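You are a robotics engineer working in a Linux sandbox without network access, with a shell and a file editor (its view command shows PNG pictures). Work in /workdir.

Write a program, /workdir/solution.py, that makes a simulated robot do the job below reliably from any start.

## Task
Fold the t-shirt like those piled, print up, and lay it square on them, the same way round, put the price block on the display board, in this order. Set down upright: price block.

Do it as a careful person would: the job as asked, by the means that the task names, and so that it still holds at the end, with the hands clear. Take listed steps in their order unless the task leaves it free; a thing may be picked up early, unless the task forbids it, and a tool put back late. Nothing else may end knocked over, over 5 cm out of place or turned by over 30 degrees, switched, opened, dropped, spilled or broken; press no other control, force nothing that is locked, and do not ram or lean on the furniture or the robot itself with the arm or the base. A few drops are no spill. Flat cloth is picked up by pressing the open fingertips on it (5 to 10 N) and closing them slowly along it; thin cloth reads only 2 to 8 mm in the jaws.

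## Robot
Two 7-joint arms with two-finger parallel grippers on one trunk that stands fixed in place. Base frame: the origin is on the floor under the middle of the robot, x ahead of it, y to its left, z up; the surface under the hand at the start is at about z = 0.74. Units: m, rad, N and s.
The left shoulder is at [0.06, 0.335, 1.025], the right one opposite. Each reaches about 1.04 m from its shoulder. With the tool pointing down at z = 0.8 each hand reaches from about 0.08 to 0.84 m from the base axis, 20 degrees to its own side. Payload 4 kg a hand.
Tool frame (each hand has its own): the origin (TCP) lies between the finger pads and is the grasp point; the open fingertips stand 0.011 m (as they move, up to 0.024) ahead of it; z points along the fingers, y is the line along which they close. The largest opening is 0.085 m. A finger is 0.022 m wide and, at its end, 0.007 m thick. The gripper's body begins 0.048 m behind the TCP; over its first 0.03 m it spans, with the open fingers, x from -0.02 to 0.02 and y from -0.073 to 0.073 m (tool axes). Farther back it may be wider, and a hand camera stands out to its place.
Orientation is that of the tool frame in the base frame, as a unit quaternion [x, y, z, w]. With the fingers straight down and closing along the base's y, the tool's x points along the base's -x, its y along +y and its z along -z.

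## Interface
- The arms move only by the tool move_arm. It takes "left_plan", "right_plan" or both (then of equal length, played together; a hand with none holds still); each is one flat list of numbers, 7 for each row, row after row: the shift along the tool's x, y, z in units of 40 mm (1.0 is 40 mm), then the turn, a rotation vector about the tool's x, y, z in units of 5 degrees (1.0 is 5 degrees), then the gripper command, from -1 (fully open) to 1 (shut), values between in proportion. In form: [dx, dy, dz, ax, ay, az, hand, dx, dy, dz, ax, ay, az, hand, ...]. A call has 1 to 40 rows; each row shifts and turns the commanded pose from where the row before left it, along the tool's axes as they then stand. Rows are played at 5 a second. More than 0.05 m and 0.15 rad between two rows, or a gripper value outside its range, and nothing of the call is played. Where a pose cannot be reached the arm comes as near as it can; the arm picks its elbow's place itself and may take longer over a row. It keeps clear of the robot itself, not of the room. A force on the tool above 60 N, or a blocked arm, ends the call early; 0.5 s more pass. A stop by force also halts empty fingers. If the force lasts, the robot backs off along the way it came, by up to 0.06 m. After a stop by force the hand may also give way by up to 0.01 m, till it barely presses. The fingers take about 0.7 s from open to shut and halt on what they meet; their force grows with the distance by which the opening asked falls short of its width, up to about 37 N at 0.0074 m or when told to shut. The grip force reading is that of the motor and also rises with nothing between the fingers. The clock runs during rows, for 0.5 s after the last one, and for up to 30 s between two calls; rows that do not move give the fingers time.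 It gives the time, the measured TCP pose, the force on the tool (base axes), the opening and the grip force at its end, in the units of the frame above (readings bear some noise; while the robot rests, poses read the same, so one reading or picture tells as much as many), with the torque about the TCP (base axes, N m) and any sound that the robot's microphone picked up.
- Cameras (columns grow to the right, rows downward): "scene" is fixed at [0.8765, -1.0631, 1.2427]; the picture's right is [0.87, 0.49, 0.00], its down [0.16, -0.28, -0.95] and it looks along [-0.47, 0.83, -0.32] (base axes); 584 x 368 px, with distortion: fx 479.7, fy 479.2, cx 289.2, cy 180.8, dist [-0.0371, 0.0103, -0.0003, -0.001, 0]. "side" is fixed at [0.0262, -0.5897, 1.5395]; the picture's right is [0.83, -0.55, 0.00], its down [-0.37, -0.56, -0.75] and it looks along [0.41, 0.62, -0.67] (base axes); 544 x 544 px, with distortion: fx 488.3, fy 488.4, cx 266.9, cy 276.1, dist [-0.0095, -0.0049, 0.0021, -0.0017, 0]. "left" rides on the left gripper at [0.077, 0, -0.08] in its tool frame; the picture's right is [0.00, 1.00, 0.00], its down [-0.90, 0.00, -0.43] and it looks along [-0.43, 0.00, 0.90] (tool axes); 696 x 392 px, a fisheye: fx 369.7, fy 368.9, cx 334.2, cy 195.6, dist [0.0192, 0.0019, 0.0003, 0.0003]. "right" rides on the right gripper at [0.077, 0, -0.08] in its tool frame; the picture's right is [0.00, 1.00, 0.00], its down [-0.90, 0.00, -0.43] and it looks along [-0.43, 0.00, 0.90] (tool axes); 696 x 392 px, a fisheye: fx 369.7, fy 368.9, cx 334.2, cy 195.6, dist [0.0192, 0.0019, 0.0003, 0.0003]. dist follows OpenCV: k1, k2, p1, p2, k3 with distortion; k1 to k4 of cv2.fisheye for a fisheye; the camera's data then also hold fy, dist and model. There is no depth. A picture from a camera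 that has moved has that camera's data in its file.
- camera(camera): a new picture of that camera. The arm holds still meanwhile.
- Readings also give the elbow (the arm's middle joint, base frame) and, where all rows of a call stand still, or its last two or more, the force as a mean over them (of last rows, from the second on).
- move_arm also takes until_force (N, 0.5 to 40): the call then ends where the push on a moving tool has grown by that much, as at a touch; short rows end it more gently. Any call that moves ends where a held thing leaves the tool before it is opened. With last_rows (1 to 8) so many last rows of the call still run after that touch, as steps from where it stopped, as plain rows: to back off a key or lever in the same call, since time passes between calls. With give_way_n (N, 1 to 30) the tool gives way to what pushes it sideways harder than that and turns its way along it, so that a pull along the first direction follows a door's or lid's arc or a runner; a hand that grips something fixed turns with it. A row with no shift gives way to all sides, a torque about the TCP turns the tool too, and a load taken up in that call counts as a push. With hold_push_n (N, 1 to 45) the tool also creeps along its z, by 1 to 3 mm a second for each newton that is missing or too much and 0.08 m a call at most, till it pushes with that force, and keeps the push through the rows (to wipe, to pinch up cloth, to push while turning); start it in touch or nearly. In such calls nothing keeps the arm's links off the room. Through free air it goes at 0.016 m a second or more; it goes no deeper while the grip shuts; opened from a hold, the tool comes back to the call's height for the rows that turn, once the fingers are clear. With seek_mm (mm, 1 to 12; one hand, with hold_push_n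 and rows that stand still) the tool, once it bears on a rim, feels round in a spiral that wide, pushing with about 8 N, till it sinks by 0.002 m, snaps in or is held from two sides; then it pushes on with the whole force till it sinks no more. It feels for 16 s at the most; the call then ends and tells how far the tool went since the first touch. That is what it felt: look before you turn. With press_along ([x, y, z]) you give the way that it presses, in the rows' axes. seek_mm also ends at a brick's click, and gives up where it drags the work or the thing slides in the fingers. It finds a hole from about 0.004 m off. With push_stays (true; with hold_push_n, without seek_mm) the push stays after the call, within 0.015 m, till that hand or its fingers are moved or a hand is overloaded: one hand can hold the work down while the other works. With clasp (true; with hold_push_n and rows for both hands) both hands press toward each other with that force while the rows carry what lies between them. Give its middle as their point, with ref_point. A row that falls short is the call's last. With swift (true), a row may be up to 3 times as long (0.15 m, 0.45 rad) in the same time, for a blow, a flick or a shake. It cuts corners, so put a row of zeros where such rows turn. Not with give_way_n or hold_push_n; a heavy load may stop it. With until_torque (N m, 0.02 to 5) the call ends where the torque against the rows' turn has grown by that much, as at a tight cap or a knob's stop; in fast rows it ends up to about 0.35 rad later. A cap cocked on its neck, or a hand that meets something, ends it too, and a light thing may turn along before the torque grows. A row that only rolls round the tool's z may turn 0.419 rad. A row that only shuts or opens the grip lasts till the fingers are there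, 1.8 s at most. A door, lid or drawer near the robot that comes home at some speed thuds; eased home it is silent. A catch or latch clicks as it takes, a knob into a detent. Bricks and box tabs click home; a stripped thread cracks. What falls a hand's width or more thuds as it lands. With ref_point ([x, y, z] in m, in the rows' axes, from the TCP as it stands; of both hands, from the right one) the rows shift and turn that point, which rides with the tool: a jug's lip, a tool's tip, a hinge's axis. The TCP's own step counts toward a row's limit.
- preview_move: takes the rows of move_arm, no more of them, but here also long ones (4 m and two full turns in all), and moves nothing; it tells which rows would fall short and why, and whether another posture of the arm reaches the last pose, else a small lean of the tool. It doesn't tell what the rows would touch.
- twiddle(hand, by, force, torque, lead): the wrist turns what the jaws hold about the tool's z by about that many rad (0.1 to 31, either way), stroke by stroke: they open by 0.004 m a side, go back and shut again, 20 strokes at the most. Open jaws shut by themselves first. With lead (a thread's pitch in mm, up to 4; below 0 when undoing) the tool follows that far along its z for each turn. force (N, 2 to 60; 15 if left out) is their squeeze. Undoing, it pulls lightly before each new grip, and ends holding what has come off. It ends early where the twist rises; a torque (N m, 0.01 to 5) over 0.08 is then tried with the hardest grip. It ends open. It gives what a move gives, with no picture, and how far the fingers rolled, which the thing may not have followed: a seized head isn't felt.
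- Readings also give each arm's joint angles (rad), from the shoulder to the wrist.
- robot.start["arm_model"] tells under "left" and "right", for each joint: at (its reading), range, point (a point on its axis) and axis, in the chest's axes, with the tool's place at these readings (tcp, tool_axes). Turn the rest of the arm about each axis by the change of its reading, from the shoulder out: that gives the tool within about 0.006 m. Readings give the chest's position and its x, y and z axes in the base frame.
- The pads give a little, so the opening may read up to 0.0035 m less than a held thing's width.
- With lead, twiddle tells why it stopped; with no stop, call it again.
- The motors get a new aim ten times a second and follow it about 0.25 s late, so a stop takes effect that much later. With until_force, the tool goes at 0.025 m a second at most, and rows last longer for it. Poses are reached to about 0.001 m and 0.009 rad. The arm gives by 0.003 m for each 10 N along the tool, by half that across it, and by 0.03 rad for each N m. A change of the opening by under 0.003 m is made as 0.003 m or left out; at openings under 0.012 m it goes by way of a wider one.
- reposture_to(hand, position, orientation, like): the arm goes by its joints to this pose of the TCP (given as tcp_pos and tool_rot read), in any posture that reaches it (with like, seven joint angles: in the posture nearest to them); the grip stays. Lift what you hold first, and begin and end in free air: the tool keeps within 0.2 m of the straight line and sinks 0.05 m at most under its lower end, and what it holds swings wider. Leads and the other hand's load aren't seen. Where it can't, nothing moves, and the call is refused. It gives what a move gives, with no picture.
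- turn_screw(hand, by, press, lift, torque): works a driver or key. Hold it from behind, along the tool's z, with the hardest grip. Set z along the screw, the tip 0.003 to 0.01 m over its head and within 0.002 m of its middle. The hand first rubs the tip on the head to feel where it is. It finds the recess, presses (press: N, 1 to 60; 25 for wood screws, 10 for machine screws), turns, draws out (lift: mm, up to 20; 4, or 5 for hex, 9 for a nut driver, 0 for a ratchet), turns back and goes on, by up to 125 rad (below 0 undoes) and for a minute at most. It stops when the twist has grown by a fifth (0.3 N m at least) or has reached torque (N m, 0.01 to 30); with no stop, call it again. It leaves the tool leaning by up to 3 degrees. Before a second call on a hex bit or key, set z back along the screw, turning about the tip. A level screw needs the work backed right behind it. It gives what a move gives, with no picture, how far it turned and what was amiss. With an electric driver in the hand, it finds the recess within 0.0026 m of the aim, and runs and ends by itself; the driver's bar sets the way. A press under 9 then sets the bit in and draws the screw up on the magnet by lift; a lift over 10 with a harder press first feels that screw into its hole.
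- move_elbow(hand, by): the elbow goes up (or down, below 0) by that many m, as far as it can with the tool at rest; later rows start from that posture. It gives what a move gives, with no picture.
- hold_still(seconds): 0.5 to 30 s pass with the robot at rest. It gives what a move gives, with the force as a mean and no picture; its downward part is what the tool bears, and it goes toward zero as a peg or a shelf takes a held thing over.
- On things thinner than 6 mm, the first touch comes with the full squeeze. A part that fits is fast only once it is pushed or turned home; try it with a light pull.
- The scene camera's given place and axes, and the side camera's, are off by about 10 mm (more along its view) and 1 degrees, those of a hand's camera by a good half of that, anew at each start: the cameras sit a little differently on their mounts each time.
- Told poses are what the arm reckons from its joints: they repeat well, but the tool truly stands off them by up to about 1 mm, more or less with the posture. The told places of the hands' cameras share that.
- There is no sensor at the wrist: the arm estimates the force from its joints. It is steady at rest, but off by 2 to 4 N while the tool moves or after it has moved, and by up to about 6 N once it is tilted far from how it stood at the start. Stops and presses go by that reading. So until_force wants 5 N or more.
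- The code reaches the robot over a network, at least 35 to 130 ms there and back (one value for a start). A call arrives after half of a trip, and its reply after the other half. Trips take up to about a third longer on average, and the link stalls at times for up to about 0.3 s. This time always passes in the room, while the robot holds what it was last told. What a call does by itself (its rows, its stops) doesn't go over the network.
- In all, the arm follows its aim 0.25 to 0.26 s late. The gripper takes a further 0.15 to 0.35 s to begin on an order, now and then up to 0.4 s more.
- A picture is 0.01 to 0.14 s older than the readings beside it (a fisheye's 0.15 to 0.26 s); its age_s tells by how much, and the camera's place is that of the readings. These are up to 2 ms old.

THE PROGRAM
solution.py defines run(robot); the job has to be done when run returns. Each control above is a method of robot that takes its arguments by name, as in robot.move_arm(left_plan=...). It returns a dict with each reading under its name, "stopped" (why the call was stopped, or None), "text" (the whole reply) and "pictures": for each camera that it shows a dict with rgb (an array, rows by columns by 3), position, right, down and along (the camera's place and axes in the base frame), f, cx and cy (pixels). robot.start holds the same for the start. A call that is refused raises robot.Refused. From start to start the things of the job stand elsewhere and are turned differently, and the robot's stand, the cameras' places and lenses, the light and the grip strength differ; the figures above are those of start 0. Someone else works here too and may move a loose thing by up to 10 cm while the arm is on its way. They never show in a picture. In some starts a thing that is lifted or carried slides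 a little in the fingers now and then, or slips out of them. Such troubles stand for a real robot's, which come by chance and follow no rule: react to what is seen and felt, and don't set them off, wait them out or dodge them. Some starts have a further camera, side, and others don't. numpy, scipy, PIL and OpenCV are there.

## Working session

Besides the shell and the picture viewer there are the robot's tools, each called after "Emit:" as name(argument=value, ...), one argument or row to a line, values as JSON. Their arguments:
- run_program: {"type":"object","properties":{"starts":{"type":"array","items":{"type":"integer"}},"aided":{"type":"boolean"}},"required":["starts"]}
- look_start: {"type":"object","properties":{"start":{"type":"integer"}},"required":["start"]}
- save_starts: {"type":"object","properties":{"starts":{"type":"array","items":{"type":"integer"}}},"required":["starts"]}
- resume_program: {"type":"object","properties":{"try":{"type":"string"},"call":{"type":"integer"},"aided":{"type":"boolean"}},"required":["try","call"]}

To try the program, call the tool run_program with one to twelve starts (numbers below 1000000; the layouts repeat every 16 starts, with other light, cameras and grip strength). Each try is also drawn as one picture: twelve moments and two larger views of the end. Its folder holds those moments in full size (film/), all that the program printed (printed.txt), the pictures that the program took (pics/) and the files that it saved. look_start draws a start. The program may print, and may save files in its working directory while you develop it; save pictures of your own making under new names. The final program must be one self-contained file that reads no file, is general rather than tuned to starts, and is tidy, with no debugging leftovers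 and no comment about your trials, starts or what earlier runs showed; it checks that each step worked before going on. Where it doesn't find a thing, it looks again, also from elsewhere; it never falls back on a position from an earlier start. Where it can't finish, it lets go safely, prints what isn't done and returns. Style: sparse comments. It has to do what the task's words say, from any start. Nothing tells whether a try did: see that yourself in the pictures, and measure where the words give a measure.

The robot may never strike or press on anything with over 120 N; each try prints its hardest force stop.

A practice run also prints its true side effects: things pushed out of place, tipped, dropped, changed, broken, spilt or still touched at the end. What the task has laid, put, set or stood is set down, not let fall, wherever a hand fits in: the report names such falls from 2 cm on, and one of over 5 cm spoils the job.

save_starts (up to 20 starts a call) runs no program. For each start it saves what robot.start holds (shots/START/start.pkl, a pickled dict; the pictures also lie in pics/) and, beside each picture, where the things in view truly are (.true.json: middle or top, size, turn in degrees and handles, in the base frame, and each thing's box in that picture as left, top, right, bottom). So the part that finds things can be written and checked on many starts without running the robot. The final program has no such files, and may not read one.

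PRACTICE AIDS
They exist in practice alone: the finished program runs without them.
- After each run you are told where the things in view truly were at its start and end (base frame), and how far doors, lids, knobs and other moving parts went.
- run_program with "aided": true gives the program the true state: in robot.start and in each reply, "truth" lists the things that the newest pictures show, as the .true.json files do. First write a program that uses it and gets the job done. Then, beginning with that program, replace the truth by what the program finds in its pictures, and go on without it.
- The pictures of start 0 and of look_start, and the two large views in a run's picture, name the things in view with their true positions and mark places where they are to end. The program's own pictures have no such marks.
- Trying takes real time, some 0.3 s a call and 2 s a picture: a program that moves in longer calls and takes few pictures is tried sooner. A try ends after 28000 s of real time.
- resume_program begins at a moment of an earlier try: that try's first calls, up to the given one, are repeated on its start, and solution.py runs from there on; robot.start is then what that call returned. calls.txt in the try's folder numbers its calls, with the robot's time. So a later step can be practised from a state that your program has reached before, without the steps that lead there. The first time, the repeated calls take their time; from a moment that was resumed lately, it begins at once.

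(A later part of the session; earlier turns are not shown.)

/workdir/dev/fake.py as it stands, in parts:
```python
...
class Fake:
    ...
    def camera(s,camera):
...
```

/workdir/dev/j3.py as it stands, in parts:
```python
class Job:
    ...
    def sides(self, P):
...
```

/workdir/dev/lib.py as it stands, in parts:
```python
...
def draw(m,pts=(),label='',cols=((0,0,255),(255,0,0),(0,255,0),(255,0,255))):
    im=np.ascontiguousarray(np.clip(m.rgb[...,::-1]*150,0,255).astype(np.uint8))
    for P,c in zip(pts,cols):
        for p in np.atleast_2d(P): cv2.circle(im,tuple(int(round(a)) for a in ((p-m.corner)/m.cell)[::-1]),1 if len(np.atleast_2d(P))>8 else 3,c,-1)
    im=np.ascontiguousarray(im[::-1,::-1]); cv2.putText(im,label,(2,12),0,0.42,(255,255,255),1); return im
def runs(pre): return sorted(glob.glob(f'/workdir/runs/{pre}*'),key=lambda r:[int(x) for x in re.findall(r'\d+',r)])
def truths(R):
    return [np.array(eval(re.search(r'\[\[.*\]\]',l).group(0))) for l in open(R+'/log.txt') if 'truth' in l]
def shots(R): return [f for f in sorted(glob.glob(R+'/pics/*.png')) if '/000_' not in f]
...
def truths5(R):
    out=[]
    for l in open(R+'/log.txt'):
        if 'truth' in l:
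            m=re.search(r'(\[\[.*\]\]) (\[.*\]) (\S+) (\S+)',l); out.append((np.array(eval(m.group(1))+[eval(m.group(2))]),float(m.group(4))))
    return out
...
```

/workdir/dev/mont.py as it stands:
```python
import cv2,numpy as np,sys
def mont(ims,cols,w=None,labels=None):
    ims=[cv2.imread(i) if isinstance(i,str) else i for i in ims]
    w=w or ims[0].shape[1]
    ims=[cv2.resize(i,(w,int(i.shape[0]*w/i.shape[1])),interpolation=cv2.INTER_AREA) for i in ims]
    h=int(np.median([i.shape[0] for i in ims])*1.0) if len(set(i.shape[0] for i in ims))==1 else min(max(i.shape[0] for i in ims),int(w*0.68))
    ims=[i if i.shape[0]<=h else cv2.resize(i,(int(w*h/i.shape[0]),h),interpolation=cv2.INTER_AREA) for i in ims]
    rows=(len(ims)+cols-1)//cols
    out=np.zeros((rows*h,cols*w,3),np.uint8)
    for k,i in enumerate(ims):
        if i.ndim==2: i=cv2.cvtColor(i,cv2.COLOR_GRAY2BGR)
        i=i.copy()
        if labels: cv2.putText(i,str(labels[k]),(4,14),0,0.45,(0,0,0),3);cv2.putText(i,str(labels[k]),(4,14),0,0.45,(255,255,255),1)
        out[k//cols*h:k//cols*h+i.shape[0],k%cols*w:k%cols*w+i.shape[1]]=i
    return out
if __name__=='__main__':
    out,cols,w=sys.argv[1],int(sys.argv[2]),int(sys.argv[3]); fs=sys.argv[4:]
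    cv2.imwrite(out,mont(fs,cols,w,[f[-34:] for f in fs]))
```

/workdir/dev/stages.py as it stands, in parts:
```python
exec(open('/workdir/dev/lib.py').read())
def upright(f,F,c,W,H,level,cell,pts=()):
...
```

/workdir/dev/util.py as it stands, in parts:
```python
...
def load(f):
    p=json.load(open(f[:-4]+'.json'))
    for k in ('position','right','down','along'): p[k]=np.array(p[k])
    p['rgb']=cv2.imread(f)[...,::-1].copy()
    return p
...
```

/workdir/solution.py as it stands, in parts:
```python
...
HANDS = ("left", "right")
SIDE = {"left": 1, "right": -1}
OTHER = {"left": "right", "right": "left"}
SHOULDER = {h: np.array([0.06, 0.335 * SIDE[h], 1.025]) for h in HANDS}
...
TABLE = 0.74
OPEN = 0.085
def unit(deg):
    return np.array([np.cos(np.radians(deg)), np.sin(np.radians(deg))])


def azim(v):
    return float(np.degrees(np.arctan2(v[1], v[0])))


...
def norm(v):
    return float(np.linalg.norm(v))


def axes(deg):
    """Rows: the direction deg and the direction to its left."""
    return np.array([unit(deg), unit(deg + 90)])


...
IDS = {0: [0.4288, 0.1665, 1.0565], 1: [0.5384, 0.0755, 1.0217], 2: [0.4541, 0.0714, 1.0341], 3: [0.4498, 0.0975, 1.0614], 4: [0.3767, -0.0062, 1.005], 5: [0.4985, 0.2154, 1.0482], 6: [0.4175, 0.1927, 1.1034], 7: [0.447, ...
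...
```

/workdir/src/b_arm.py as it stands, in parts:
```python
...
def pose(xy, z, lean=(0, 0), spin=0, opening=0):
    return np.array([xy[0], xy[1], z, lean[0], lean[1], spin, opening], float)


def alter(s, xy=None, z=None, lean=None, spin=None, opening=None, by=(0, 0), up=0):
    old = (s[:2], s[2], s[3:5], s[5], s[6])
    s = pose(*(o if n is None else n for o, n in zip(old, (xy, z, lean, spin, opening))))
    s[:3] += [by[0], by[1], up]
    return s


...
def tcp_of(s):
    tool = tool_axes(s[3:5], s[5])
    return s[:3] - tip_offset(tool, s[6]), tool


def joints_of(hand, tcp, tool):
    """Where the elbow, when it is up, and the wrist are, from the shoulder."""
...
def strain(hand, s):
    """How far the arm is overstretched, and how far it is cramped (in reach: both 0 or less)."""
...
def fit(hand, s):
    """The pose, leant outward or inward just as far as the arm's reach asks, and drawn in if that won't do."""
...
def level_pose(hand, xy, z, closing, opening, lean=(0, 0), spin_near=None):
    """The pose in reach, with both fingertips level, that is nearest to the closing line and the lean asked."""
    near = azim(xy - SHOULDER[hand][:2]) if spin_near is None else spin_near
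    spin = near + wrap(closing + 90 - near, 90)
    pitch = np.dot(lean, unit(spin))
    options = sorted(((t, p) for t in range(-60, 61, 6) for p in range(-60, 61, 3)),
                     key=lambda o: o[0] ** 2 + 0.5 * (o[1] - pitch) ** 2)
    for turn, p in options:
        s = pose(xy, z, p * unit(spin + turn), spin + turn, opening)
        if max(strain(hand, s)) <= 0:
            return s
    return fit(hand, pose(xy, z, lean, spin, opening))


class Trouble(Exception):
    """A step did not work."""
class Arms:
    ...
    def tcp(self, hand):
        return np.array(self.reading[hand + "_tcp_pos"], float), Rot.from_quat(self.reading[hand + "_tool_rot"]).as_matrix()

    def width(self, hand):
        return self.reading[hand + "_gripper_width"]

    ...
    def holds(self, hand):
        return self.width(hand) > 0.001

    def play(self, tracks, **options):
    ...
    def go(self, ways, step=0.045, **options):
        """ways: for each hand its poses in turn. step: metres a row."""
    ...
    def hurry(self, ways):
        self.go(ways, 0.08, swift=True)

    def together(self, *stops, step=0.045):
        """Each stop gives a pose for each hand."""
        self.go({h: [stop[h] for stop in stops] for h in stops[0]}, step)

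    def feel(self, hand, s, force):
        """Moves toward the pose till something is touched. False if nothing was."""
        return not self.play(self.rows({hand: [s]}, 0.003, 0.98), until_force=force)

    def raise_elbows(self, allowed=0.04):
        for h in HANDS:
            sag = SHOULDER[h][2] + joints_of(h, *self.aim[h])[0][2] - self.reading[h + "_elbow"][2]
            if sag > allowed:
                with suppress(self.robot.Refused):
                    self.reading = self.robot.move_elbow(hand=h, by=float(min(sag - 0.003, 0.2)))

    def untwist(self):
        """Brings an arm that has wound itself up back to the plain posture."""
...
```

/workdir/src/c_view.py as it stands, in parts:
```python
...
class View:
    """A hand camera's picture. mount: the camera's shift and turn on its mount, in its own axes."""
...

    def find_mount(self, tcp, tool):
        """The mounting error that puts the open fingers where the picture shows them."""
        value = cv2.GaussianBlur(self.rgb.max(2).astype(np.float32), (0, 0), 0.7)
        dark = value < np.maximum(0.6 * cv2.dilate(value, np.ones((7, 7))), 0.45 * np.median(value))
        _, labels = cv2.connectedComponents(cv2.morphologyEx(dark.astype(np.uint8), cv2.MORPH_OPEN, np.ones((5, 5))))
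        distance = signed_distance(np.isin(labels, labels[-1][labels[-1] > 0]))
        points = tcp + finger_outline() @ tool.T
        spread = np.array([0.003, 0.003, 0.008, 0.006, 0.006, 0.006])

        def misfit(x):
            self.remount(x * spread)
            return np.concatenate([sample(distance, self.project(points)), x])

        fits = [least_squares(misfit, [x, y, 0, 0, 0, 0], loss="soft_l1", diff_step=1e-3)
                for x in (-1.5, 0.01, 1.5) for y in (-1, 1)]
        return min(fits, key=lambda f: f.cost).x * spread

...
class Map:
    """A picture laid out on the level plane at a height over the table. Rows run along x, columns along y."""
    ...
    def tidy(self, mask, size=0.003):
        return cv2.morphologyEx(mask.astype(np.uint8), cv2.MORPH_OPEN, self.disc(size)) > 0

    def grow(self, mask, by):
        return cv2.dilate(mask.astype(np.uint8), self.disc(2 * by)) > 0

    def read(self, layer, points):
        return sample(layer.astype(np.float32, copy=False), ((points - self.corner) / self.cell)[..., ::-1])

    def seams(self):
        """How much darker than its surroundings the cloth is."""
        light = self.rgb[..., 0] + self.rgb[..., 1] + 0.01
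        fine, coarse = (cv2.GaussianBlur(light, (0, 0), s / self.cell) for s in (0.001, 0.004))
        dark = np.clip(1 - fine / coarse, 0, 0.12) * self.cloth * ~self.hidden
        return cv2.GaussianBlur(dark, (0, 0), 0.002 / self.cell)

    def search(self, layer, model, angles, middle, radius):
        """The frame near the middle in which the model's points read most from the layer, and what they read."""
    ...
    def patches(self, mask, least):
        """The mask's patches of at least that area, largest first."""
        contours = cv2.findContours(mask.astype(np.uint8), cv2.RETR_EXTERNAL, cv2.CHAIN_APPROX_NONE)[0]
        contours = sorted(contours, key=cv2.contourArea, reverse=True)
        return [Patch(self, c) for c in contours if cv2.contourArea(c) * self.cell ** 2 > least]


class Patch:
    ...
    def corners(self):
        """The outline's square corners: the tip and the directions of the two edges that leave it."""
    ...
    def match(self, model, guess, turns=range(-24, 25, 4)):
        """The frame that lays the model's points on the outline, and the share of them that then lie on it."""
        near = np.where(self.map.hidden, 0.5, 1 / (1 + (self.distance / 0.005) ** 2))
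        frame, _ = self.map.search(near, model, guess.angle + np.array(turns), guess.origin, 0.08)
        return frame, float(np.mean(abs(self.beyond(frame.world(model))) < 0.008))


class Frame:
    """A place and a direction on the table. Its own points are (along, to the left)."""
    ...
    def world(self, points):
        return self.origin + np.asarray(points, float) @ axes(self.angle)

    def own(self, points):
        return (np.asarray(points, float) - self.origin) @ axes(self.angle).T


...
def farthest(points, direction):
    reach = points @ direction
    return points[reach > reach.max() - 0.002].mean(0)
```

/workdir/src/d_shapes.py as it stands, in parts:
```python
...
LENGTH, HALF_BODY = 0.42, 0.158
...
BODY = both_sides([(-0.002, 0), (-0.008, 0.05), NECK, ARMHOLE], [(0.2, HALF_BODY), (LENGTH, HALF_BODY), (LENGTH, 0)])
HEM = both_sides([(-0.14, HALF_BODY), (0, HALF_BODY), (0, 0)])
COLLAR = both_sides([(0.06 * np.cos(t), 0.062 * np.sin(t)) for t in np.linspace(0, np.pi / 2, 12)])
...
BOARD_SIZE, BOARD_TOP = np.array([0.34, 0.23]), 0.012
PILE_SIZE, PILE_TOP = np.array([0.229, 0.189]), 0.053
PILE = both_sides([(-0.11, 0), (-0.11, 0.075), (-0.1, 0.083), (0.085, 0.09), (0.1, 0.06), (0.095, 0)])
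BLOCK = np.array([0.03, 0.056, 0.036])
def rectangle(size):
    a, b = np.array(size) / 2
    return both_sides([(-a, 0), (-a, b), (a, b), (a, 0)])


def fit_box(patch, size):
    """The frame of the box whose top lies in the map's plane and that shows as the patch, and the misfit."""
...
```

```bash
cd /workdir && rm src/e_job.py && python3 - <<'E'
import re
p='src/b_arm.py'; t=open(p).read()
t=t.replace('''        if max(strain(hand, s)) <= 0:
            return s
    return fit(''','''        wrist = SHOULDER[hand] + joints_of(hand, *tcp_of(s))[1]
        if max(strain(hand, s)) <= 0 and norm((wrist - SHOULDER[OTHER[hand]])[:2]) > 0.24:
            return s
    return fit(''')
t=t.replace('''        return self.width(hand) > 0.001
''','''        return self.at[hand][6] == 0 and self.width(hand) > 0.001
''')
open(p,'w').write(t)
p='src/d_shapes.py'; t=open(p).read()
t=re.sub(r'YOKE = .*\n','',t)
open(p,'w').write(t)
p='src/c_view.py'; t=open(p).read()
t=t.replace('''    def find_mount(self''','''    def target(self):
        """The place on the table in the middle of the picture."""
        return self.origin[:2] + self.axes[:2, 2] * (TABLE - self.origin[2]) / self.axes[2, 2]

    def find_mount(self''')
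open(p,'w').write(t)
E
cat > src/e_scene.py <<'E'
# ---------------------------------------------------------------- looking round

def looking_down(xy, height):
    """The pose that has the camera straight over the place."""
    return pose(np.array(xy) - [0.031, 0], height - 0.115, (25, 0), 0, OPEN)


class Scene:
    """Where things are. The bench is the free stretch of table beside the board, where the shirt is folded."""

    def __init__(self, robot, arms):
        self.robot, self.arms = robot, arms
        self.mount = {h: View(robot.start["pictures"][h]).find_mount(*arms.tcp(h)) for h in HANDS}
        self.bench = Frame([0.4, 0], 0)
        self.board = self.pile = None

    def view(self, hand):
        return View(self.robot.camera(camera=hand)["pictures"][hand], self.mount[hand])

    def parked(self, hand):
        return pose(self.bench.origin + [0.12, SIDE[hand] * 0.46], 0.22, (0, -10 * SIDE[hand]), 0, 0.035)

    def look(self, hand, xy, height):
        self.arms.hurry({hand: [looking_down(xy, height)] * 2, OTHER[hand]: [self.parked(OTHER[hand])]})
        self.arms.untwist()
        view = self.view(hand)
        self.arms.raise_elbows()
        return view

    def looks(self, hand, xy, height):
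        """Pictures from straight over a place and then, as long as more are asked for, from round it."""
        yield self.look(hand, xy, height)
        for aside in ([0, 0.15], [0, -0.15], [-0.12, 0]):
            yield self.look(hand, xy + aside, 0.52)

    def overviews(self):
        """The pictures from the start and then, as long as more are asked for, others from along the table."""
        yield [View(self.robot.start["pictures"][h], self.mount[h]) for h in HANDS]
        for y in (0.3, 0.05, 0.55):
            yield [self.look(h, [0.52, SIDE[h] * y], 0.52) for h in HANDS]

    def survey(self):
        """Finds the pile, chooses the bench and tells where the loose shirt lies."""
        piles, heaps = [], []
        for views in self.overviews():
            for view in views:
                chart = Map(view, view.target(), 0.4, 0.03, 0.003)
                for patch in chart.patches(chart.cloth & (chart.warmth > 0.52), 0.008):
                    rim = (patch.distance > 0.009) & (patch.distance < 0.03) & ~chart.hidden
                    on_wood = np.mean(chart.warmth[rim] > 0.2) > 0.2
                    (piles if on_wood else heaps).append(patch)
            if piles and heaps:
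                break
        else:
            raise Trouble("the t-shirt or its pile is not to be seen")
        pile, heap = (max(found, key=lambda p: p.area).middle for found in (piles, heaps))
        self.bench = Frame([0.4, (pile[1] + heap[1]) / 2], 0)
        self.see_pile(pile)
        corner = self.board.world(rectangle(BOARD_SIZE)).min(0)
        y = min(corner[1] - 0.3, max(0, heap[1] + 0.15))
        turn = np.clip(-45 * y, -8, 13)
        self.bench = Frame([max(corner[0] - 0.005, 0.39), y - 0.15 * unit(turn)[1]], turn)
        return heap

    def see_pile(self, near):
        for view in self.looks("left", near - [0.05, 0], 0.42):
            low, high = Map(view, near, 0.3, BOARD_TOP), Map(view, near, 0.25, PILE_TOP - 0.005)
            boards = low.patches(low.tidy(low.warmth > 0.2) & ~low.hidden, 0.03)
            piles = high.patches(high.tidy(high.cloth & (high.warmth > 0.52), 0.01), 0.02)
            if boards and piles:
                board, board_fit = boards[0].match(rectangle(BOARD_SIZE), Frame(boards[0].middle, 0), range(-40, 41, 4))
                pile, pile_fit = piles[0].match(PILE, Frame(piles[0].middle, board.angle))
                if min(board_fit, pile_fit) > 0.6:
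                    self.board, self.pile = board, pile
                    return
        raise Trouble("the pile is not to be seen")

    def see_shirt(self, near, height, level=0.005):
        for view in self.looks("right", near, height):
            chart = Map(view, near, 0.45, level)
            beside = (abs(self.board.own(chart.xy)) > BOARD_SIZE / 2 + 0.012).any(-1)
            cloth = chart.cloth | chart.print & chart.grow(chart.cloth, 0.03)
            for patch in chart.patches(cloth & beside & (chart.xy[..., 1] < self.board.origin[1]), 0.01):
                if patch.unseen < 0.25:
                    return patch
        raise Trouble("the t-shirt is not to be seen")


E
cat > src/f_fold.py <<'E'
# ---------------------------------------------------------------- folding

def facing(frame, hand, place, z, forward=0, inward=25, spin=90):
    """The pose of one of two hands that hold an edge between them."""
    lean = forward * frame.ahead - SIDE[hand] * inward * frame.left
    return pose(frame.world(place), z, lean, frame.angle - SIDE[hand] * spin)


def swing(s, to, top, end, lean):
    """The poses that carry a pinched edge over in an arc."""
    return [alter(s, by=((1 - np.cos(np.pi * t)) / 4 + t / 2) * (to - s[:2]), z=top * np.sin(np.pi * t) + end * t,
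                  lean=s[3:5] + (lean - s[3:5]) * t, opening=0) for t in np.arange(1, 7) / 6]


def shows_print(shirt):
    return (shirt.mask & shirt.map.print).sum() * shirt.map.cell ** 2 > 0.001


def side_reach(shirt, body, side, start, end):
    """How far the cloth reaches to one side between two distances from the neck."""
    along, across = body.own(shirt.outline).T
    return (side * across[(along > start) & (along < end)]).max(initial=0)


def flat_frame(shirt, bench):
    """The spread shirt's frame, from the back of the neck to the middle of the hem, and how well its cut fits."""
    rough, share = shirt.match(BODY, Frame(shirt.middle - 0.19 * bench.ahead, bench.angle))
    if share < 0.6:
        return rough, share
    outline = rough.own(shirt.outline)
    tips = [farthest(outline[abs(outline[:, 1] - side * 0.065) < 0.04], [-1, side * 0.15]) for side in (1, -1)]
    hem = [farthest(outline, [1, side]) for side in (1, -1)]
    neck = np.mean(tips, 0) + [0.008, 0]
    return Frame(rough.world(neck), rough.angle + azim(np.mean(hem, 0) - neck)), share


def strip_frame(shirt, body):
    """The frame of the chest: from the back of the neck down the middle between the folded sides."""
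    stations = np.arange(0.06, 0.23, 0.02)
    middles = [sum(side * side_reach(shirt, body, side, s - 0.01, s + 0.01) for side in (1, -1)) / 2 for s in stations]
    slope, offset = np.polyfit(stations, middles, 1)
    frame = Frame(body.world([0, offset]), body.angle + np.degrees(slope))
    outline = frame.own(shirt.outline)
    top = np.mean([outline[outline[:, 1] * side > 0.02, 0].min(initial=LENGTH) for side in (1, -1)])
    return Frame(frame.world([top + 0.008, 0]), frame.angle)


class Folding:
    def __init__(self, scene):
        self.scene, self.arms = scene, scene.arms

    def see(self, along=0.16, height=0.56, level=0.008):
        return self.scene.see_shirt(self.scene.bench.world([along, 0]), height, level)

    def approach(self, spots):
        self.arms.hurry({h: [alter(spots[h], up=0.1) if h in spots else self.scene.parked(h)] for h in HANDS})

    def pinch(self, spots, inside):
        """Pinches up the cloth at the poses; after a miss, a little farther toward the place inside."""
        a = self.arms
        a.raise_elbows()
        for _ in range(3):
            a.go({h: [alter(s, up=0.04), alter(s, up=0.012), s, s] + [alter(s, opening=0)] * 2 for h, s in spots.items()})
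            missed = {h: s for h, s in spots.items() if not a.holds(h)}
            if not missed:
                return
            a.go({h: [alter(a.at[h], up=0.02), alter(s, up=0.04)] for h, s in missed.items()})
            spots = {h: alter(s, by=0.006 * unit(azim(inside - s[:2]))) for h, s in missed.items()}
        raise Trouble("the fingers caught no cloth")

    def carry(self, *stops, step=0.045):
        self.arms.together(*stops, step=step)
        if not all(self.arms.holds(h) for h in stops[0]):
            raise Trouble("the cloth slipped from the fingers")

    def let_go(self, wipes, opening=0.025):
        """Opens the fingers and wipes the pinched edge flat on the way out."""
        ways = {}
        for h, wipe in wipes.items():
            s = alter(self.arms.at[h], opening=opening)
            ways[h] = [s, s, alter(s, by=wipe, up=0.003), alter(s, by=wipe + 0.02 * unit(azim(wipe)), up=0.07)]
        self.arms.go(ways)

    def is_edge(self, hand, place):
        """Whether the hand's camera still shows the cloth's edge at the place."""
        chart = Map(self.scene.view(hand), place, 0.015, 0.004)
        return 0.02 < chart.cloth.mean() < 0.95

    def lay_by_cuffs(self, heap):
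        """Hangs the shirt from the two corners that lie farthest apart and lays it out away from the robot."""
        a, bench = self.arms, self.scene.bench
        cuffs = max(combinations(heap.corners(), 2), key=lambda c: norm(c[0][0] - c[1][0]))
        cuffs = dict(zip(HANDS, sorted((Frame(*c[:2]) for c in cuffs), key=lambda c: -c.origin[1])))
        spots = {h: level_pose(h, c.world([0.012, -0.006]), 0, c.angle + 90, 0.03) for h, c in cuffs.items()}
        a.hurry({"right": [alter(spots["right"], z=0.16, by=[0.02, -0.1], opening=OPEN)]})
        a.raise_elbows(0.015)
        a.hurry({"left": [alter(spots["left"], z=0.16, by=[0, 0.15]), alter(spots["left"], z=0.07, by=[0, 0.03])]})
        self.pinch({"left": spots["left"]}, heap.middle)
        self.is_edge("right", cuffs["right"].origin)
        self.pinch({"right": spots["right"]}, heap.middle)

        def stop(along, z, half=0.225, forward=0):
            return {h: facing(bench, h, [along, side * half], z, forward, 15, 92 - 8 * side) for h, side in SIDE.items()}

        up = {"left": alter(a.at["left"], z=0.11, by=[0, 0.08]), "right": alter(a.at["right"], z=0.13)}
        self.carry(up, stop(0.12, 0.38, 0.205), stop(0.0, 0.41, forward=10), *[stop(-0.03, 0.41, forward=10)] * 2)
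        a.raise_elbows()
        self.carry(stop(-0.02, 0.36, forward=10), stop(0.06, 0.28), stop(0.24, 0.1), stop(0.34, 0.012), step=0.035)
        self.let_go({h: 0.015 * bench.ahead for h in HANDS}, 0.03)

    def lay_by_hem(self, shirt, hem, end):
        """Hangs the shirt from its hem, which lies at its near (-1) or far (1) end, and lays it out, neck first."""
        a, bench = self.arms, self.scene.bench
        outline = hem.own(shirt.outline)
        spots = {h: level_pose(h, hem.world(farthest(outline, [end, side]) - [end * 0.009, side * 0.012]), 0, hem.angle,
                               0.034, -side * 15 * hem.left, -75 * side) for h, side in SIDE.items()}
        self.approach(spots)
        self.pinch(spots, shirt.middle)
        half = norm(a.at["left"][:2] - a.at["right"][:2]) / 2 + P["ten"]

        def stop(along, z, forward=0):
            return {h: facing(bench, h, [along, side * half], z, forward, 15) for h, side in SIDE.items()}

        up = {h: alter(a.at[h], z=0.06, by=-end * 0.015 * hem.ahead + side * P["ten"] * hem.left) for h, side in SIDE.items()}
        self.carry(up, stop(0.2 + 0.08 * end, 0.27), stop(0.14, 0.47, 10), stop(-0.06, 0.47, 10))
        a.raise_elbows()
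        self.carry(*[stop(-0.06, 0.47, 10)] * P["wait"], stop(-0.05, 0.42, 10), stop(0.08, 0.28), stop(0.28, 0.09), stop(0.38, 0.03), stop(0.425, 0.006))
        self.let_go({h: 0.03 * bench.ahead for h in HANDS})

    def spread(self, shirt):
        """Lays the shirt out flat, print down, its neck toward the robot."""
        bench = self.scene.bench
        for attempt in range(8):
            body, share = flat_frame(shirt, bench)
            sleeves = min(side_reach(shirt, body, side, 0, 0.22) for side in (1, -1))
            if not shows_print(shirt) and share > 0.9 - 0.025 * attempt and sleeves > 0.215 - 0.01 * attempt:
                return shirt, body
            end = -1 if shows_print(shirt) else 1
            guess = shirt.middle + bench.ahead * ((farthest(shirt.outline, end * bench.ahead) - shirt.middle) @ bench.ahead)
            hem, share = shirt.match(HEM * [end, 1], Frame(guess, bench.angle))
            if share > 0.6:
                self.lay_by_hem(shirt, hem, end)
            else:
                self.lay_by_cuffs(shirt)
            shirt = self.see(level=0.005)
        raise Trouble("the t-shirt would not lie flat")

    def turn_in(self, hand, shirt, body, spot, to, closing, end, arc):
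        """Carries a spot of the hand's side of the shirt over to another; both are (from the neck, outward)."""
        side, out = SIDE[hand], SIDE[hand] * body.left
        s = level_pose(hand, body.world(np.multiply(spot, [1, side])), 0, body.angle + side * closing, 0.032, spin_near=0)
        self.approach({hand: s})
        self.pinch({hand: s}, shirt.middle)
        top = arc * max(spot[1] - to[1], 0.11) / 2
        self.carry(*({hand: w} for w in swing(s, body.world(np.multiply(to, [1, side])), top, end, 35 * out)))
        self.let_go({hand: -0.02 * out})

    def fold_side(self, hand, shirt, body):
        side, half = SIDE[hand], PILE_SIZE[1] / 2
        span = side_reach(shirt, body, side, 0, 0.22)
        for attempt in range(5):
            outline = body.own(shirt.outline) * [1, side]
            skirt, sleeve = side_reach(shirt, body, side, 0.27, 0.5), side_reach(shirt, body, side, 0, 0.27)
            if attempt == 0:
                x = P["x"]
                edge = side_reach(shirt, body, side, x - 0.01, x + 0.01)
                self.turn_in(hand, shirt, body, [x, edge - 0.01], [x + 0.006, P["to"]], 90, 0.008, 0.9)
            elif sleeve > half + 0.022:
                cuff = farthest(outline[outline[:, 0] < 0.27], unit(100))
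                reach = span if attempt == 1 else cuff[1]
                self.turn_in(hand, shirt, body, cuff - [-0.002, 0.013], [P["cx"], 2 * half + 0.018 - reach], 75, 0.014, 0.8)
            elif skirt > half + 0.022:
                bulge = farthest(outline[outline[:, 0] > 0.27], unit(90))
                self.turn_in(hand, shirt, body, bulge - [0, 0.01], [bulge[0], 2 * half - bulge[1]], 90, 0.01, 0.9)
            else:
                return shirt, body
            shirt = self.see()
            body, _ = shirt.match(BODY[side * BODY[:, 1] < 0.07], body, range(-8, 9, 4))
        raise Trouble("a side of the t-shirt would not stay folded")

    def fold_in_half(self, shirt, body):
        a = self.arms
        outline = body.own(shirt.outline)
        spots = {h: level_pose(h, body.world(farthest(outline, [1, side]) - [0.011, side * 0.018]), 0, body.angle, 0.038,
                               -side * 25 * body.left, -80 * side) for h, side in SIDE.items()}
        self.approach(spots)
        self.pinch(spots, shirt.middle)
        half = norm(a.at["left"][:2] - a.at["right"][:2]) / 2 + 0.002
        extra = {h: body.own(a.at[h][:2])[0] - 0.405 for h in HANDS}

        def stop(along, z, forward=0):
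            return {h: facing(body, h, [along + extra[h] * (along - 0.22) / 0.19, side * half], z, forward)
                    for h, side in SIDE.items()}

        self.carry({h: alter(a.at[h], z=0.05, by=-0.02 * body.ahead) for h in HANDS}, stop(0.33, 0.12), stop(0.22, 0.15))
        a.raise_elbows()
        self.carry(stop(0.12, 0.12, 5), stop(P["hx"] + 0.02, 0.065, 15), stop(P["hx"], P["hz"], 30))
        self.let_go({h: -0.01 * body.ahead for h in HANDS})

    def see_collar(self, view):
        """Where the neck of the topmost shirt lies on the pile."""
        pile = self.scene.pile
        chart = Map(view, pile.world([0.07, 0]), 0.14, PILE_TOP + 0.015)
        collar, strength = chart.search(chart.seams(), COLLAR, pile.angle + np.arange(168, 193, 4), pile.world([0.1, 0]), 0.05)
        return pile.own(collar.origin), strength

    def lay_on_pile(self, shirt, body):
        """Hangs the packet from its fold and lays it, collar first, toward the robot, which turns it print up."""
        a, pile = self.arms, self.scene.pile
        outline = body.own(shirt.outline)
        fold = outline[outline[:, 0] > outline[:, 0].max() - 0.05]
        spots = {}
        for h, side in SIDE.items():
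            across = side * ((side * fold[:, 1]).max() - 0.02)
            edge = fold[abs(fold[:, 1] - across) < 0.01, 0].max()
            spots[h] = level_pose(h, body.world([edge - 0.015, across]), 0, body.angle, 0.045, -side * 25 * body.left, -80 * side)
        self.approach(spots)
        self.pinch(spots, shirt.middle)
        grip = {h: body.own(a.at[h][:2]) for h in HANDS}
        hang, middle = (grip["left"] + grip["right"]) / 2
        goal = Frame(pile.world([0.008 - hang / 2, 0]), pile.angle - np.degrees(middle / hang))

        def lifted(along, z):
            return {h: facing(body, h, [along, grip[h][1]], z + grip[h][0] - hang) for h in HANDS}

        def stop(along, z, forward=20):
            steep = min(z / hang, 1)
            return {h: facing(goal, h, [along - (x - hang) * np.sqrt(1 - steep ** 2), y - middle],
                              PILE_TOP + z + (x - hang) * steep, forward) for h, (x, y) in grip.items()}

        self.carry({h: alter(a.at[h], z=0.07, by=-0.02 * body.ahead) for h in HANDS},
                   lifted(0.12, 0.17), lifted(0.06, 0.24), lifted(0.06, 0.3))
        for last in (False, False, True):
            a.raise_elbows()
            self.carry(stop(hang + 0.05, hang + 0.05), *[stop(hang + 0.05, hang + 0.03)] * 6)
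            self.carry(stop(hang + 0.028, hang - 0.005), stop(hang - 0.047, hang - 0.04), stop(0.07, 0.115),
                       stop(0.012, 0.045, 10), step=0.03)
            off = np.mean([self.see_collar(self.scene.view(h))[0][1] for h in HANDS]) - 0.002
            if last or abs(off) < 0.006:
                break
            self.carry(stop(0.07, 0.115), stop(hang - 0.047, hang - 0.02), stop(hang, hang + 0.05))
            goal = Frame(goal.origin, goal.angle - np.degrees(0.8 * off / hang))
        self.carry(stop(0, 0.012, 35), step=0.03)
        self.let_go({h: -0.015 * pile.ahead for h in HANDS}, 0.035)
        a.go({h: [alter(a.at[h], z=0.22, by=[0.05, 0.04 * side], lean=(0, -20 * side))] for h, side in SIDE.items()})

    def run(self):
        scene = self.scene
        shirt, body = self.spread(scene.see_shirt(scene.survey(), 0.34, 0.004))
        for hand in ("right", "left"):
            shirt, body = self.fold_side(hand, shirt, body)
        body = strip_frame(shirt, body)
        self.fold_in_half(shirt, body)
        scene.see_pile(scene.pile.origin)
        shirt = self.see(0.13, 0.4, 0.012)
        self.lay_on_pile(shirt, body)
        self.see_collar(scene.look("left", scene.pile.origin, 0.45))
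        scene.robot.camera(camera="scene")


E
cat > src/g_block.py <<'E'
# ---------------------------------------------------------------- the price block

class Pricing:
    def __init__(self, scene):
        self.scene, self.arms = scene, scene.arms
        board = scene.board
        free = (-BOARD_SIZE[0] / 2, board.own(scene.pile.origin)[0] - PILE_SIZE[0] / 2 - 0.015)
        self.goal = Frame(board.world([np.mean(free), 0]), board.angle)

    def on_board(self, xy):
        return (abs(self.scene.board.own(xy)) < BOARD_SIZE / 2).all()

    def spot(self, view, near, reach):
        """The block's frame and whether it stands upright; None if the picture doesn't show it."""
        chart = Map(view, near, reach, BLOCK[2], 0.002)
        for rough in chart.patches(chart.red, 0.0008):
            close = Map(view, rough.middle, 0.08, BLOCK[2] + BOARD_TOP * self.on_board(rough.middle), 0.001)
            for patch in close.patches(close.red, 0.0008):
                block, misfit = fit_box(patch, BLOCK)
                if misfit < 0.006:
                    return block, misfit < fit_box(patch, BLOCK[::-1])[1] + 0.0003
        return None

    def find(self):
        near = self.scene.board.world([-0.08, 0.06])
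        for view in self.scene.looks("left", near, 0.38):
            found = self.spot(view, near, 0.4)
            if found:
                return found
        raise Trouble("the price block is not to be seen")

    def move(self, block):
        a, goal = self.arms, self.goal
        squeezed, lean = BLOCK[1] - 0.012, 0

        def hand_at(frame, z, opening, tilt=None):
            return pose(frame.origin, z + 0.012, (lean if tilt is None else tilt) * frame.ahead, frame.angle, opening)

        def check_grip():
            if abs(a.width("left") - BLOCK[1]) > 0.006:
                raise Trouble("the price block is not in the fingers")

        for _ in range(5):
            lean = min((8, 4, 0, -4, -8, 16, 24),
                       key=lambda t: max(0, *(max(strain("left", hand_at(f, 0, BLOCK[1], t))) for f in (block, goal))))
            floor = BOARD_TOP * self.on_board(block.origin)
            clear = alter(a.at["left"], z=max(a.at["left"][2], 0.13))
            a.go({"left": [clear, hand_at(block, 0.12, OPEN)] + [hand_at(block, floor + 0.04, OPEN)] * 2})
            found = self.spot(self.scene.view("left"), block.origin, 0.2)
            if not found:
                raise Trouble("the price block has been moved")
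            before, block = block, found[0]
            if norm(before.origin - block.origin) < 0.012:
                break
        a.go({"left": [hand_at(block, floor + z, 0.075) for z in (0.04, 0)] + [hand_at(block, floor, squeezed)] * 4}, 0.02)
        check_grip()
        along, across = goal.own(block.origin)
        aside = np.sign(across) * max(abs(across), 0.18)
        round_pile = [[along, aside], [-0.004, aside]] if along > 0.015 else []
        way = [block, *(Frame(goal.world(p), goal.angle) for p in round_pile), goal]
        a.go({"left": [hand_at(f, BOARD_TOP + 0.007, squeezed) for f in way]}, 0.025)
        check_grip()
        a.feel("left", hand_at(goal, BOARD_TOP - 0.004, squeezed), 6)

    def let_go(self):
        s = alter(self.arms.at["left"], opening=0.078)
        self.arms.go({"left": [s, s, s, alter(s, up=0.04), alter(s, z=max(s[2] + 0.04, 0.17))]}, 0.03)

    def run(self):
        for tries_left in range(5, -1, -1):
            block, upright = self.find()
            if self.on_board(block.world(rectangle(BLOCK[:2]))) and abs(self.goal.own(block.origin)[0]) < 0.025:
                if not upright:
                    raise Trouble("the price block has fallen over")
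                return
            if tries_left:
                with suppress(Trouble):
                    self.move(block)
                self.let_go()
        raise Trouble("the price block would not stay in the fingers")


def run(robot):
    scene = Scene(robot, Arms(robot))
    Folding(scene).run()
    Pricing(scene).run()

E
cat > dev/ids.py <<'E'
import pickle,glob
print("IDS =",{k:[round(float(v),3) for v in pickle.load(open(f'/workdir/shots/{k}/start.pkl','rb'))['left_tcp_pos']] for k in range(60)})
E
python3 dev/ids.py > dev/idtab.py
cat > dev/dbg.py <<'E'

import time as _time, traceback as _tb
_T0 = _time.time()
TRUTH = {}; _SEEN = set(); _N = [0]
def start_id(robot):
    return min(IDS, key=lambda s: np.linalg.norm(np.array(IDS[s]) - robot.start["left_tcp_pos"]))
def _s(x):
    if isinstance(x, (np.ndarray, float)): return str(np.round(x, 3).tolist())
    if isinstance(x, Frame): return f"{_s(x.origin)} {x.angle:.1f}"
    if isinstance(x, (tuple, list)): return " ".join(_s(v) for v in x)
    if isinstance(x, (str, int, bool, np.bool_, dict)): return str(x)
    return ""
def print(*a):
    with open("log.txt", "a") as f: f.write(_s(a) + "\n")
def log(arms, tag):
    s = arms.reading
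    print(f"{tag} t={s['t']:.0f} real={_time.time()-_T0:.0f}", *[f"| {h[0]} at={np.round(arms.at[h][:3],3).tolist()} w={arms.width(h)*1000:.1f} F={s[h+'_ft_force']} o={np.round(arms.at[h][3:6]).astype(int).tolist()}" for h in HANDS if arms.at[h][6] < 0.02 or tag == "block"])
def _wrap(owner, name, after=None, args=False):
    f = owner[name] if isinstance(owner, dict) else getattr(owner, name, None)
    if f is None: return
    def g(*a, **k):
        if args: print(">" + name, "#%d" % _N[0], a)
        try: r = f(*a, **k)
        except Trouble as e:
            print("Trouble in", name, str(e)); raise
        if after: after(a, r)
        elif r is not None: print(name, r, "#%d" % _N[0])
        return r
    if isinstance(owner, dict): owner[name] = g
    else: setattr(owner, name, g)
_wrap(Scene, "see_pile", lambda a, r: print("board", a[0].board, "pile", a[0].pile))
_wrap(Scene, "survey", lambda a, r: print("bench", a[0].bench))
_wrap(Patch, "match")
for _n in ("flat_frame", "strip_frame"): _wrap(globals(), _n)
for _n in ("pinch", "carry"): _wrap(Folding, _n, lambda a, r, n=_n: log(a[0].arms, n))
for _c in (Folding, Pricing):
    for _n in list(vars(_c)):
        if _n[0] != "_" and _n not in ("pinch", "carry", "see", "approach", "let_go", "on_board", "hand_at", "check_grip"): _wrap(_c, _n, args=_n.startswith(("lay", "turn", "fold", "move", "shake", "put", "stand")))
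_wrap(Arms, "go", lambda a, r: None)
class Spy:
    def __init__(self, robot):
        self._r = robot; self.start = robot.start; self.Refused = robot.Refused; self._note(robot.start)
    def _note(self, r):
        for t in r.get("truth", []):
            if "centre" in t: TRUTH[t["name"]] = t
    def __getattr__(self, name):
        def call(**kw):
            _N[0] += 1
            r = getattr(self._r, name)(**kw)
            self._note(r)
            if name == "camera":
                t = TRUTH.get("yellow t-shirt")
                print("   pic", _N[0], kw["camera"], *(["truth", str(t["own_corners"]), str(t["neck"]), t["lies_open"], t["top_z"]] if t else []))
            elif name != "preview_move":
                extra = [l for l in r["text"].split("\n") if l and not l.startswith(("t:", "left_", "right_", "chest", "left joints", "right joints", "stops so far"))]
                extra = [l for l in extra if not (l.startswith("hardest") and l in _SEEN)]; _SEEN.update(extra)
                if extra: print("   !!", _N[0], extra, str(r["left_joint angles"]), str(r["right_joint angles"]))
            return r
        return call
_run = run
def run(robot):
    try:
        _run(Spy(robot))
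        print("END real", int(_time.time() - _T0))
    except Exception:
        print(_tb.format_exc())
E
cat > dev/var.py <<'E'

_run0 = run
def run(robot):
    global P
    k = start_id(robot)
    P = dict(ten=(0.005, 0.009)[k % 2], wait=(1, 7)[k // 2 % 2], x=(0.36, 0.38)[k // 4 % 2], to=(0.03, 0.036, 0.042)[k % 3], cx=(0.1, 0.112)[k // 3 % 2], hx=(0.048, 0.056)[k // 6 % 2], hz=(0.024, 0.03)[(k + k // 2) % 2])
    print(P)
    _run0(robot)
E
cat > dev/build.sh <<'E'
#!/bin/bash
cd /workdir; cat src/*.py dev/idtab.py dev/var.py dev/dbg.py > solution.py
E
chmod +x dev/build.sh; dev/build.sh
cat > /tmp/a.py <<'E'
exec(open('/workdir/dev/lib.py').read())
for f in ('e_scene','f_fold','g_block'): exec(open(f'/workdir/src/{f}.py').read())
import time
for R in runs('013'):
    S=shots(R); Rt=[f for f in S if 'right' in f]; Lt=[f for f in S if 'left' in f]
    sc=Scene.__new__(Scene); sc.bench=frame(R,'bench'); sc.board=frame(R,'board'); sc.pile=frame(R,'pile'); sc.arms=None
    def see(f,lev=0.005):
        v=view(f); sc.looks=lambda *a:[v]; return sc.see_shirt(v.target(),0,lev)
    out=[]
    for i in (0,2,3):
        shirt=see(Rt[i]); bench=sc.bench
        body,share=flat_frame(shirt,bench); end=-1 if shows_print(shirt) else 1
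        guess = shirt.middle + bench.ahead * ((farthest(shirt.outline, end * bench.ahead) - shirt.middle) @ bench.ahead)
        hem,hs=shirt.match(HEM*[end,1],Frame(guess,bench.angle))
        out.append(f'{share:.2f} {end} {hs:.2f} u{shirt.unseen:.2f}')
        if i==0:
            c=max(combinations(shirt.corners(), 2), key=lambda c: norm(c[0][0] - c[1][0])); c=sorted(c,key=lambda c:c[0][1]); T=truths(R)[0]
            out.append(f'{norm(c[0][0]-T[2,:2]):.3f} {norm(c[1][0]-T[3,:2]):.3f} e{Map(view(Rt[1]),c[0][0],0.015,0.004).cloth.mean():.2f}')
    out.append(str([round(float(side_reach(shirt,body,s,0,0.22)),3) for s in(1,-1)]))
    n=(len(Rt)-5)//2
    T=truths5(R); k=[f for f in S].index(Rt[3]); n0=body.own(T[k][0][4,:2])
    for j in range(2*n):
        shirt=see(Rt[4+j],0.008); side=-1 if j<n else 1
        b0=body; body,_=shirt.match(BODY[side * BODY[:, 1] < 0.07], body, range(-8, 9, 4))
        out.append(str(np.round(1000*(body.own(T[k+1+j][0][4,:2])-n0)).astype(int).tolist())+f'{body.angle-b0.angle:.0f}')
    print(R[-8:],' | '.join(out))
E
python3 /tmp/a.py
```

```text
3_start0 0.08 1 0.31 u0.00 | 0.018 0.028 e0.17 | 0.32 -1 0.99 u0.05 | 0.99 1 0.99 u0.04 | [0.248, 0.226] | [-3, -4]-2 | [-3, -6]0 | [2, -70]3 | [-2, -72]0
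3_start1 0.07 1 0.30 u0.00 | 0.019 0.028 e0.06 | 0.32 1 0.69 u0.01 | 0.96 1 0.93 u0.07 | [0.243, 0.211] | [-5, 1]-2 | [-5, -2]-0 | [-7, -40]8 | [-5, -44]-0
3_start4 0.06 1 0.30 u0.00 | 0.022 0.025 e0.03 | 0.32 -1 0.99 u0.00 | 1.00 1 1.00 u0.02 | [0.247, 0.207] | [-6, -3]2 | [-7, -5]-0 | [-3, -68]4 | [-5, -63]0
3_start5 0.06 1 0.31 u0.00 | 0.022 0.025 e0.09 | 0.51 -1 0.98 u0.00 | 0.97 1 0.99 u0.00 | [0.237, 0.221] | [0, -11]-3 | [-5, -1]7 | [-6, -4]-0 | [-4, -66]4 | [-7, -53]4 | [-6, -52]0
3_start6 0.09 1 0.29 u0.00 | 0.018 0.030 e0.13 | 0.32 -1 0.98 u0.03 | 0.99 1 0.99 u0.00 | [0.246, 0.209] | [-2, -5]-2 | [-3, -4]-0 | [0, -75]3 | [4, -93]-4
3_start7 0.07 1 0.30 u0.00 | 0.019 0.028 e0.14 | 0.31 -1 0.99 u0.04 | 0.98 1 0.97 u0.06 | [0.193, 0.202] | [-2, 0]-1 | [-4, 0]-0 | [-5, -68]3 | [-6, -65]2
3_start8 0.12 1 0.28 u0.00 | 0.021 0.025 e0.10 | 0.31 -1 0.98 u0.01 | 0.99 1 0.99 u0.05 | [0.231, 0.239] | [-4, -4]-1 | [-5, -4]-0 | [-5, -66]3 | [-5, -50]4
3_start9 0.06 1 0.29 u0.00 | 0.017 0.031 e0.13 | 0.31 -1 0.97 u0.06 | 0.99 1 0.99 u0.03 | [0.249, 0.191] | [1, -5]-1 | [12, -6]0 | [14, -7]-0 | [11, -81]2 | [-69, -59]3 | [13, -105]-6
_start11 0.11 1 0.33 u0.00 | 0.019 0.027 e0.14 | 0.50 1 0.61 u0.00 | 0.99 1 0.98 u0.04 | [0.242, 0.233] | [-4, -3]-1 | [-2, -2]0 | [-3, -2]-1 | [-10, -67]6 | [7, -33]6 | [-3, -52]-5
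_start13 0.08 1 0.29 u0.00 | 0.017 0.028 e0.23 | 0.52 1 0.68 u0.03 | 0.88 1 0.75 u0.13 | [0.236, 0.233] | [-5, -2]-0 | [-5, -3]-0 | [-7, -36]7 | [-7, -38]-0
_start14 0.15 1 0.27 u0.00 | 0.020 0.027 e0.16 | 0.33 1 0.68 u0.00 | 0.99 1 0.99 u0.04 | [0.242, 0.228] | [-7, -3]-2 | [-6, -2]0 | [-1, -47]8 | [-2, -45]-0
_start16 0.08 1 0.31 u0.00 | 0.020 0.027 e0.15 | 0.32 -1 0.99 u0.00 | 0.99 1 1.00 u0.00 | [0.247, 0.214] | [-7, -10]-2 | [-7, -7]4 | [-8, -52]3 | [-6, -41]1
```

```bash
cd /workdir && cat > /tmp/b.py <<'E'
exec(open('/workdir/dev/lib.py').read())
ims=[]
for R in runs('013'):
    Rt=[f for f in shots(R) if 'right' in f]; v=view(Rt[2]); m=Map(v,v.target()+[0.06,0],0.3,0.005,0.0018)
    r,g,b=cv2.split(cv2.GaussianBlur(m.rgb,(0,0),1.5)); k=(b>1.2*r)&m.grow(m.cloth,0.03)&(b>0.3)&(np.linalg.norm(m.xy-v.target()-[0.08,0],axis=2)<0.1)
    print(R[-7:],m.print.sum()*m.cell**2,k.sum()*m.cell**2,np.round(np.median(m.rgb[k],0),2) if k.any() else 0)
    ims.append(draw(m,(),R[-7:]))
cv2.imwrite('/tmp/m2.jpg',np.vstack([np.hstack(ims[:6]),np.hstack(ims[6:])]))
E
python3 /tmp/b.py
```

```text
_start0 0.00281556 0.0 0
_start1 0.003888 0.0 0
_start4 0.00293868 0.00023003999999999999 [0.63 0.7  0.88]
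_start5 0.00316548 0.0 0
_start6 0.00249156 0.0 0
_start7 0.0026568 1.944e-05 [0.83 0.92 1.12]
_start8 0.00344736 0.0 0
_start9 0.00249156 0.0 0
start11 0.0039009599999999998 5.508e-05 [0.88 1.04 1.34]
start13 0.0037908 0.0 0
start14 0.00418932 0.00067716 [0.96 1.11 1.35]
start16 0.0030294 0.00030132 [0.77 0.86 1.11]
```

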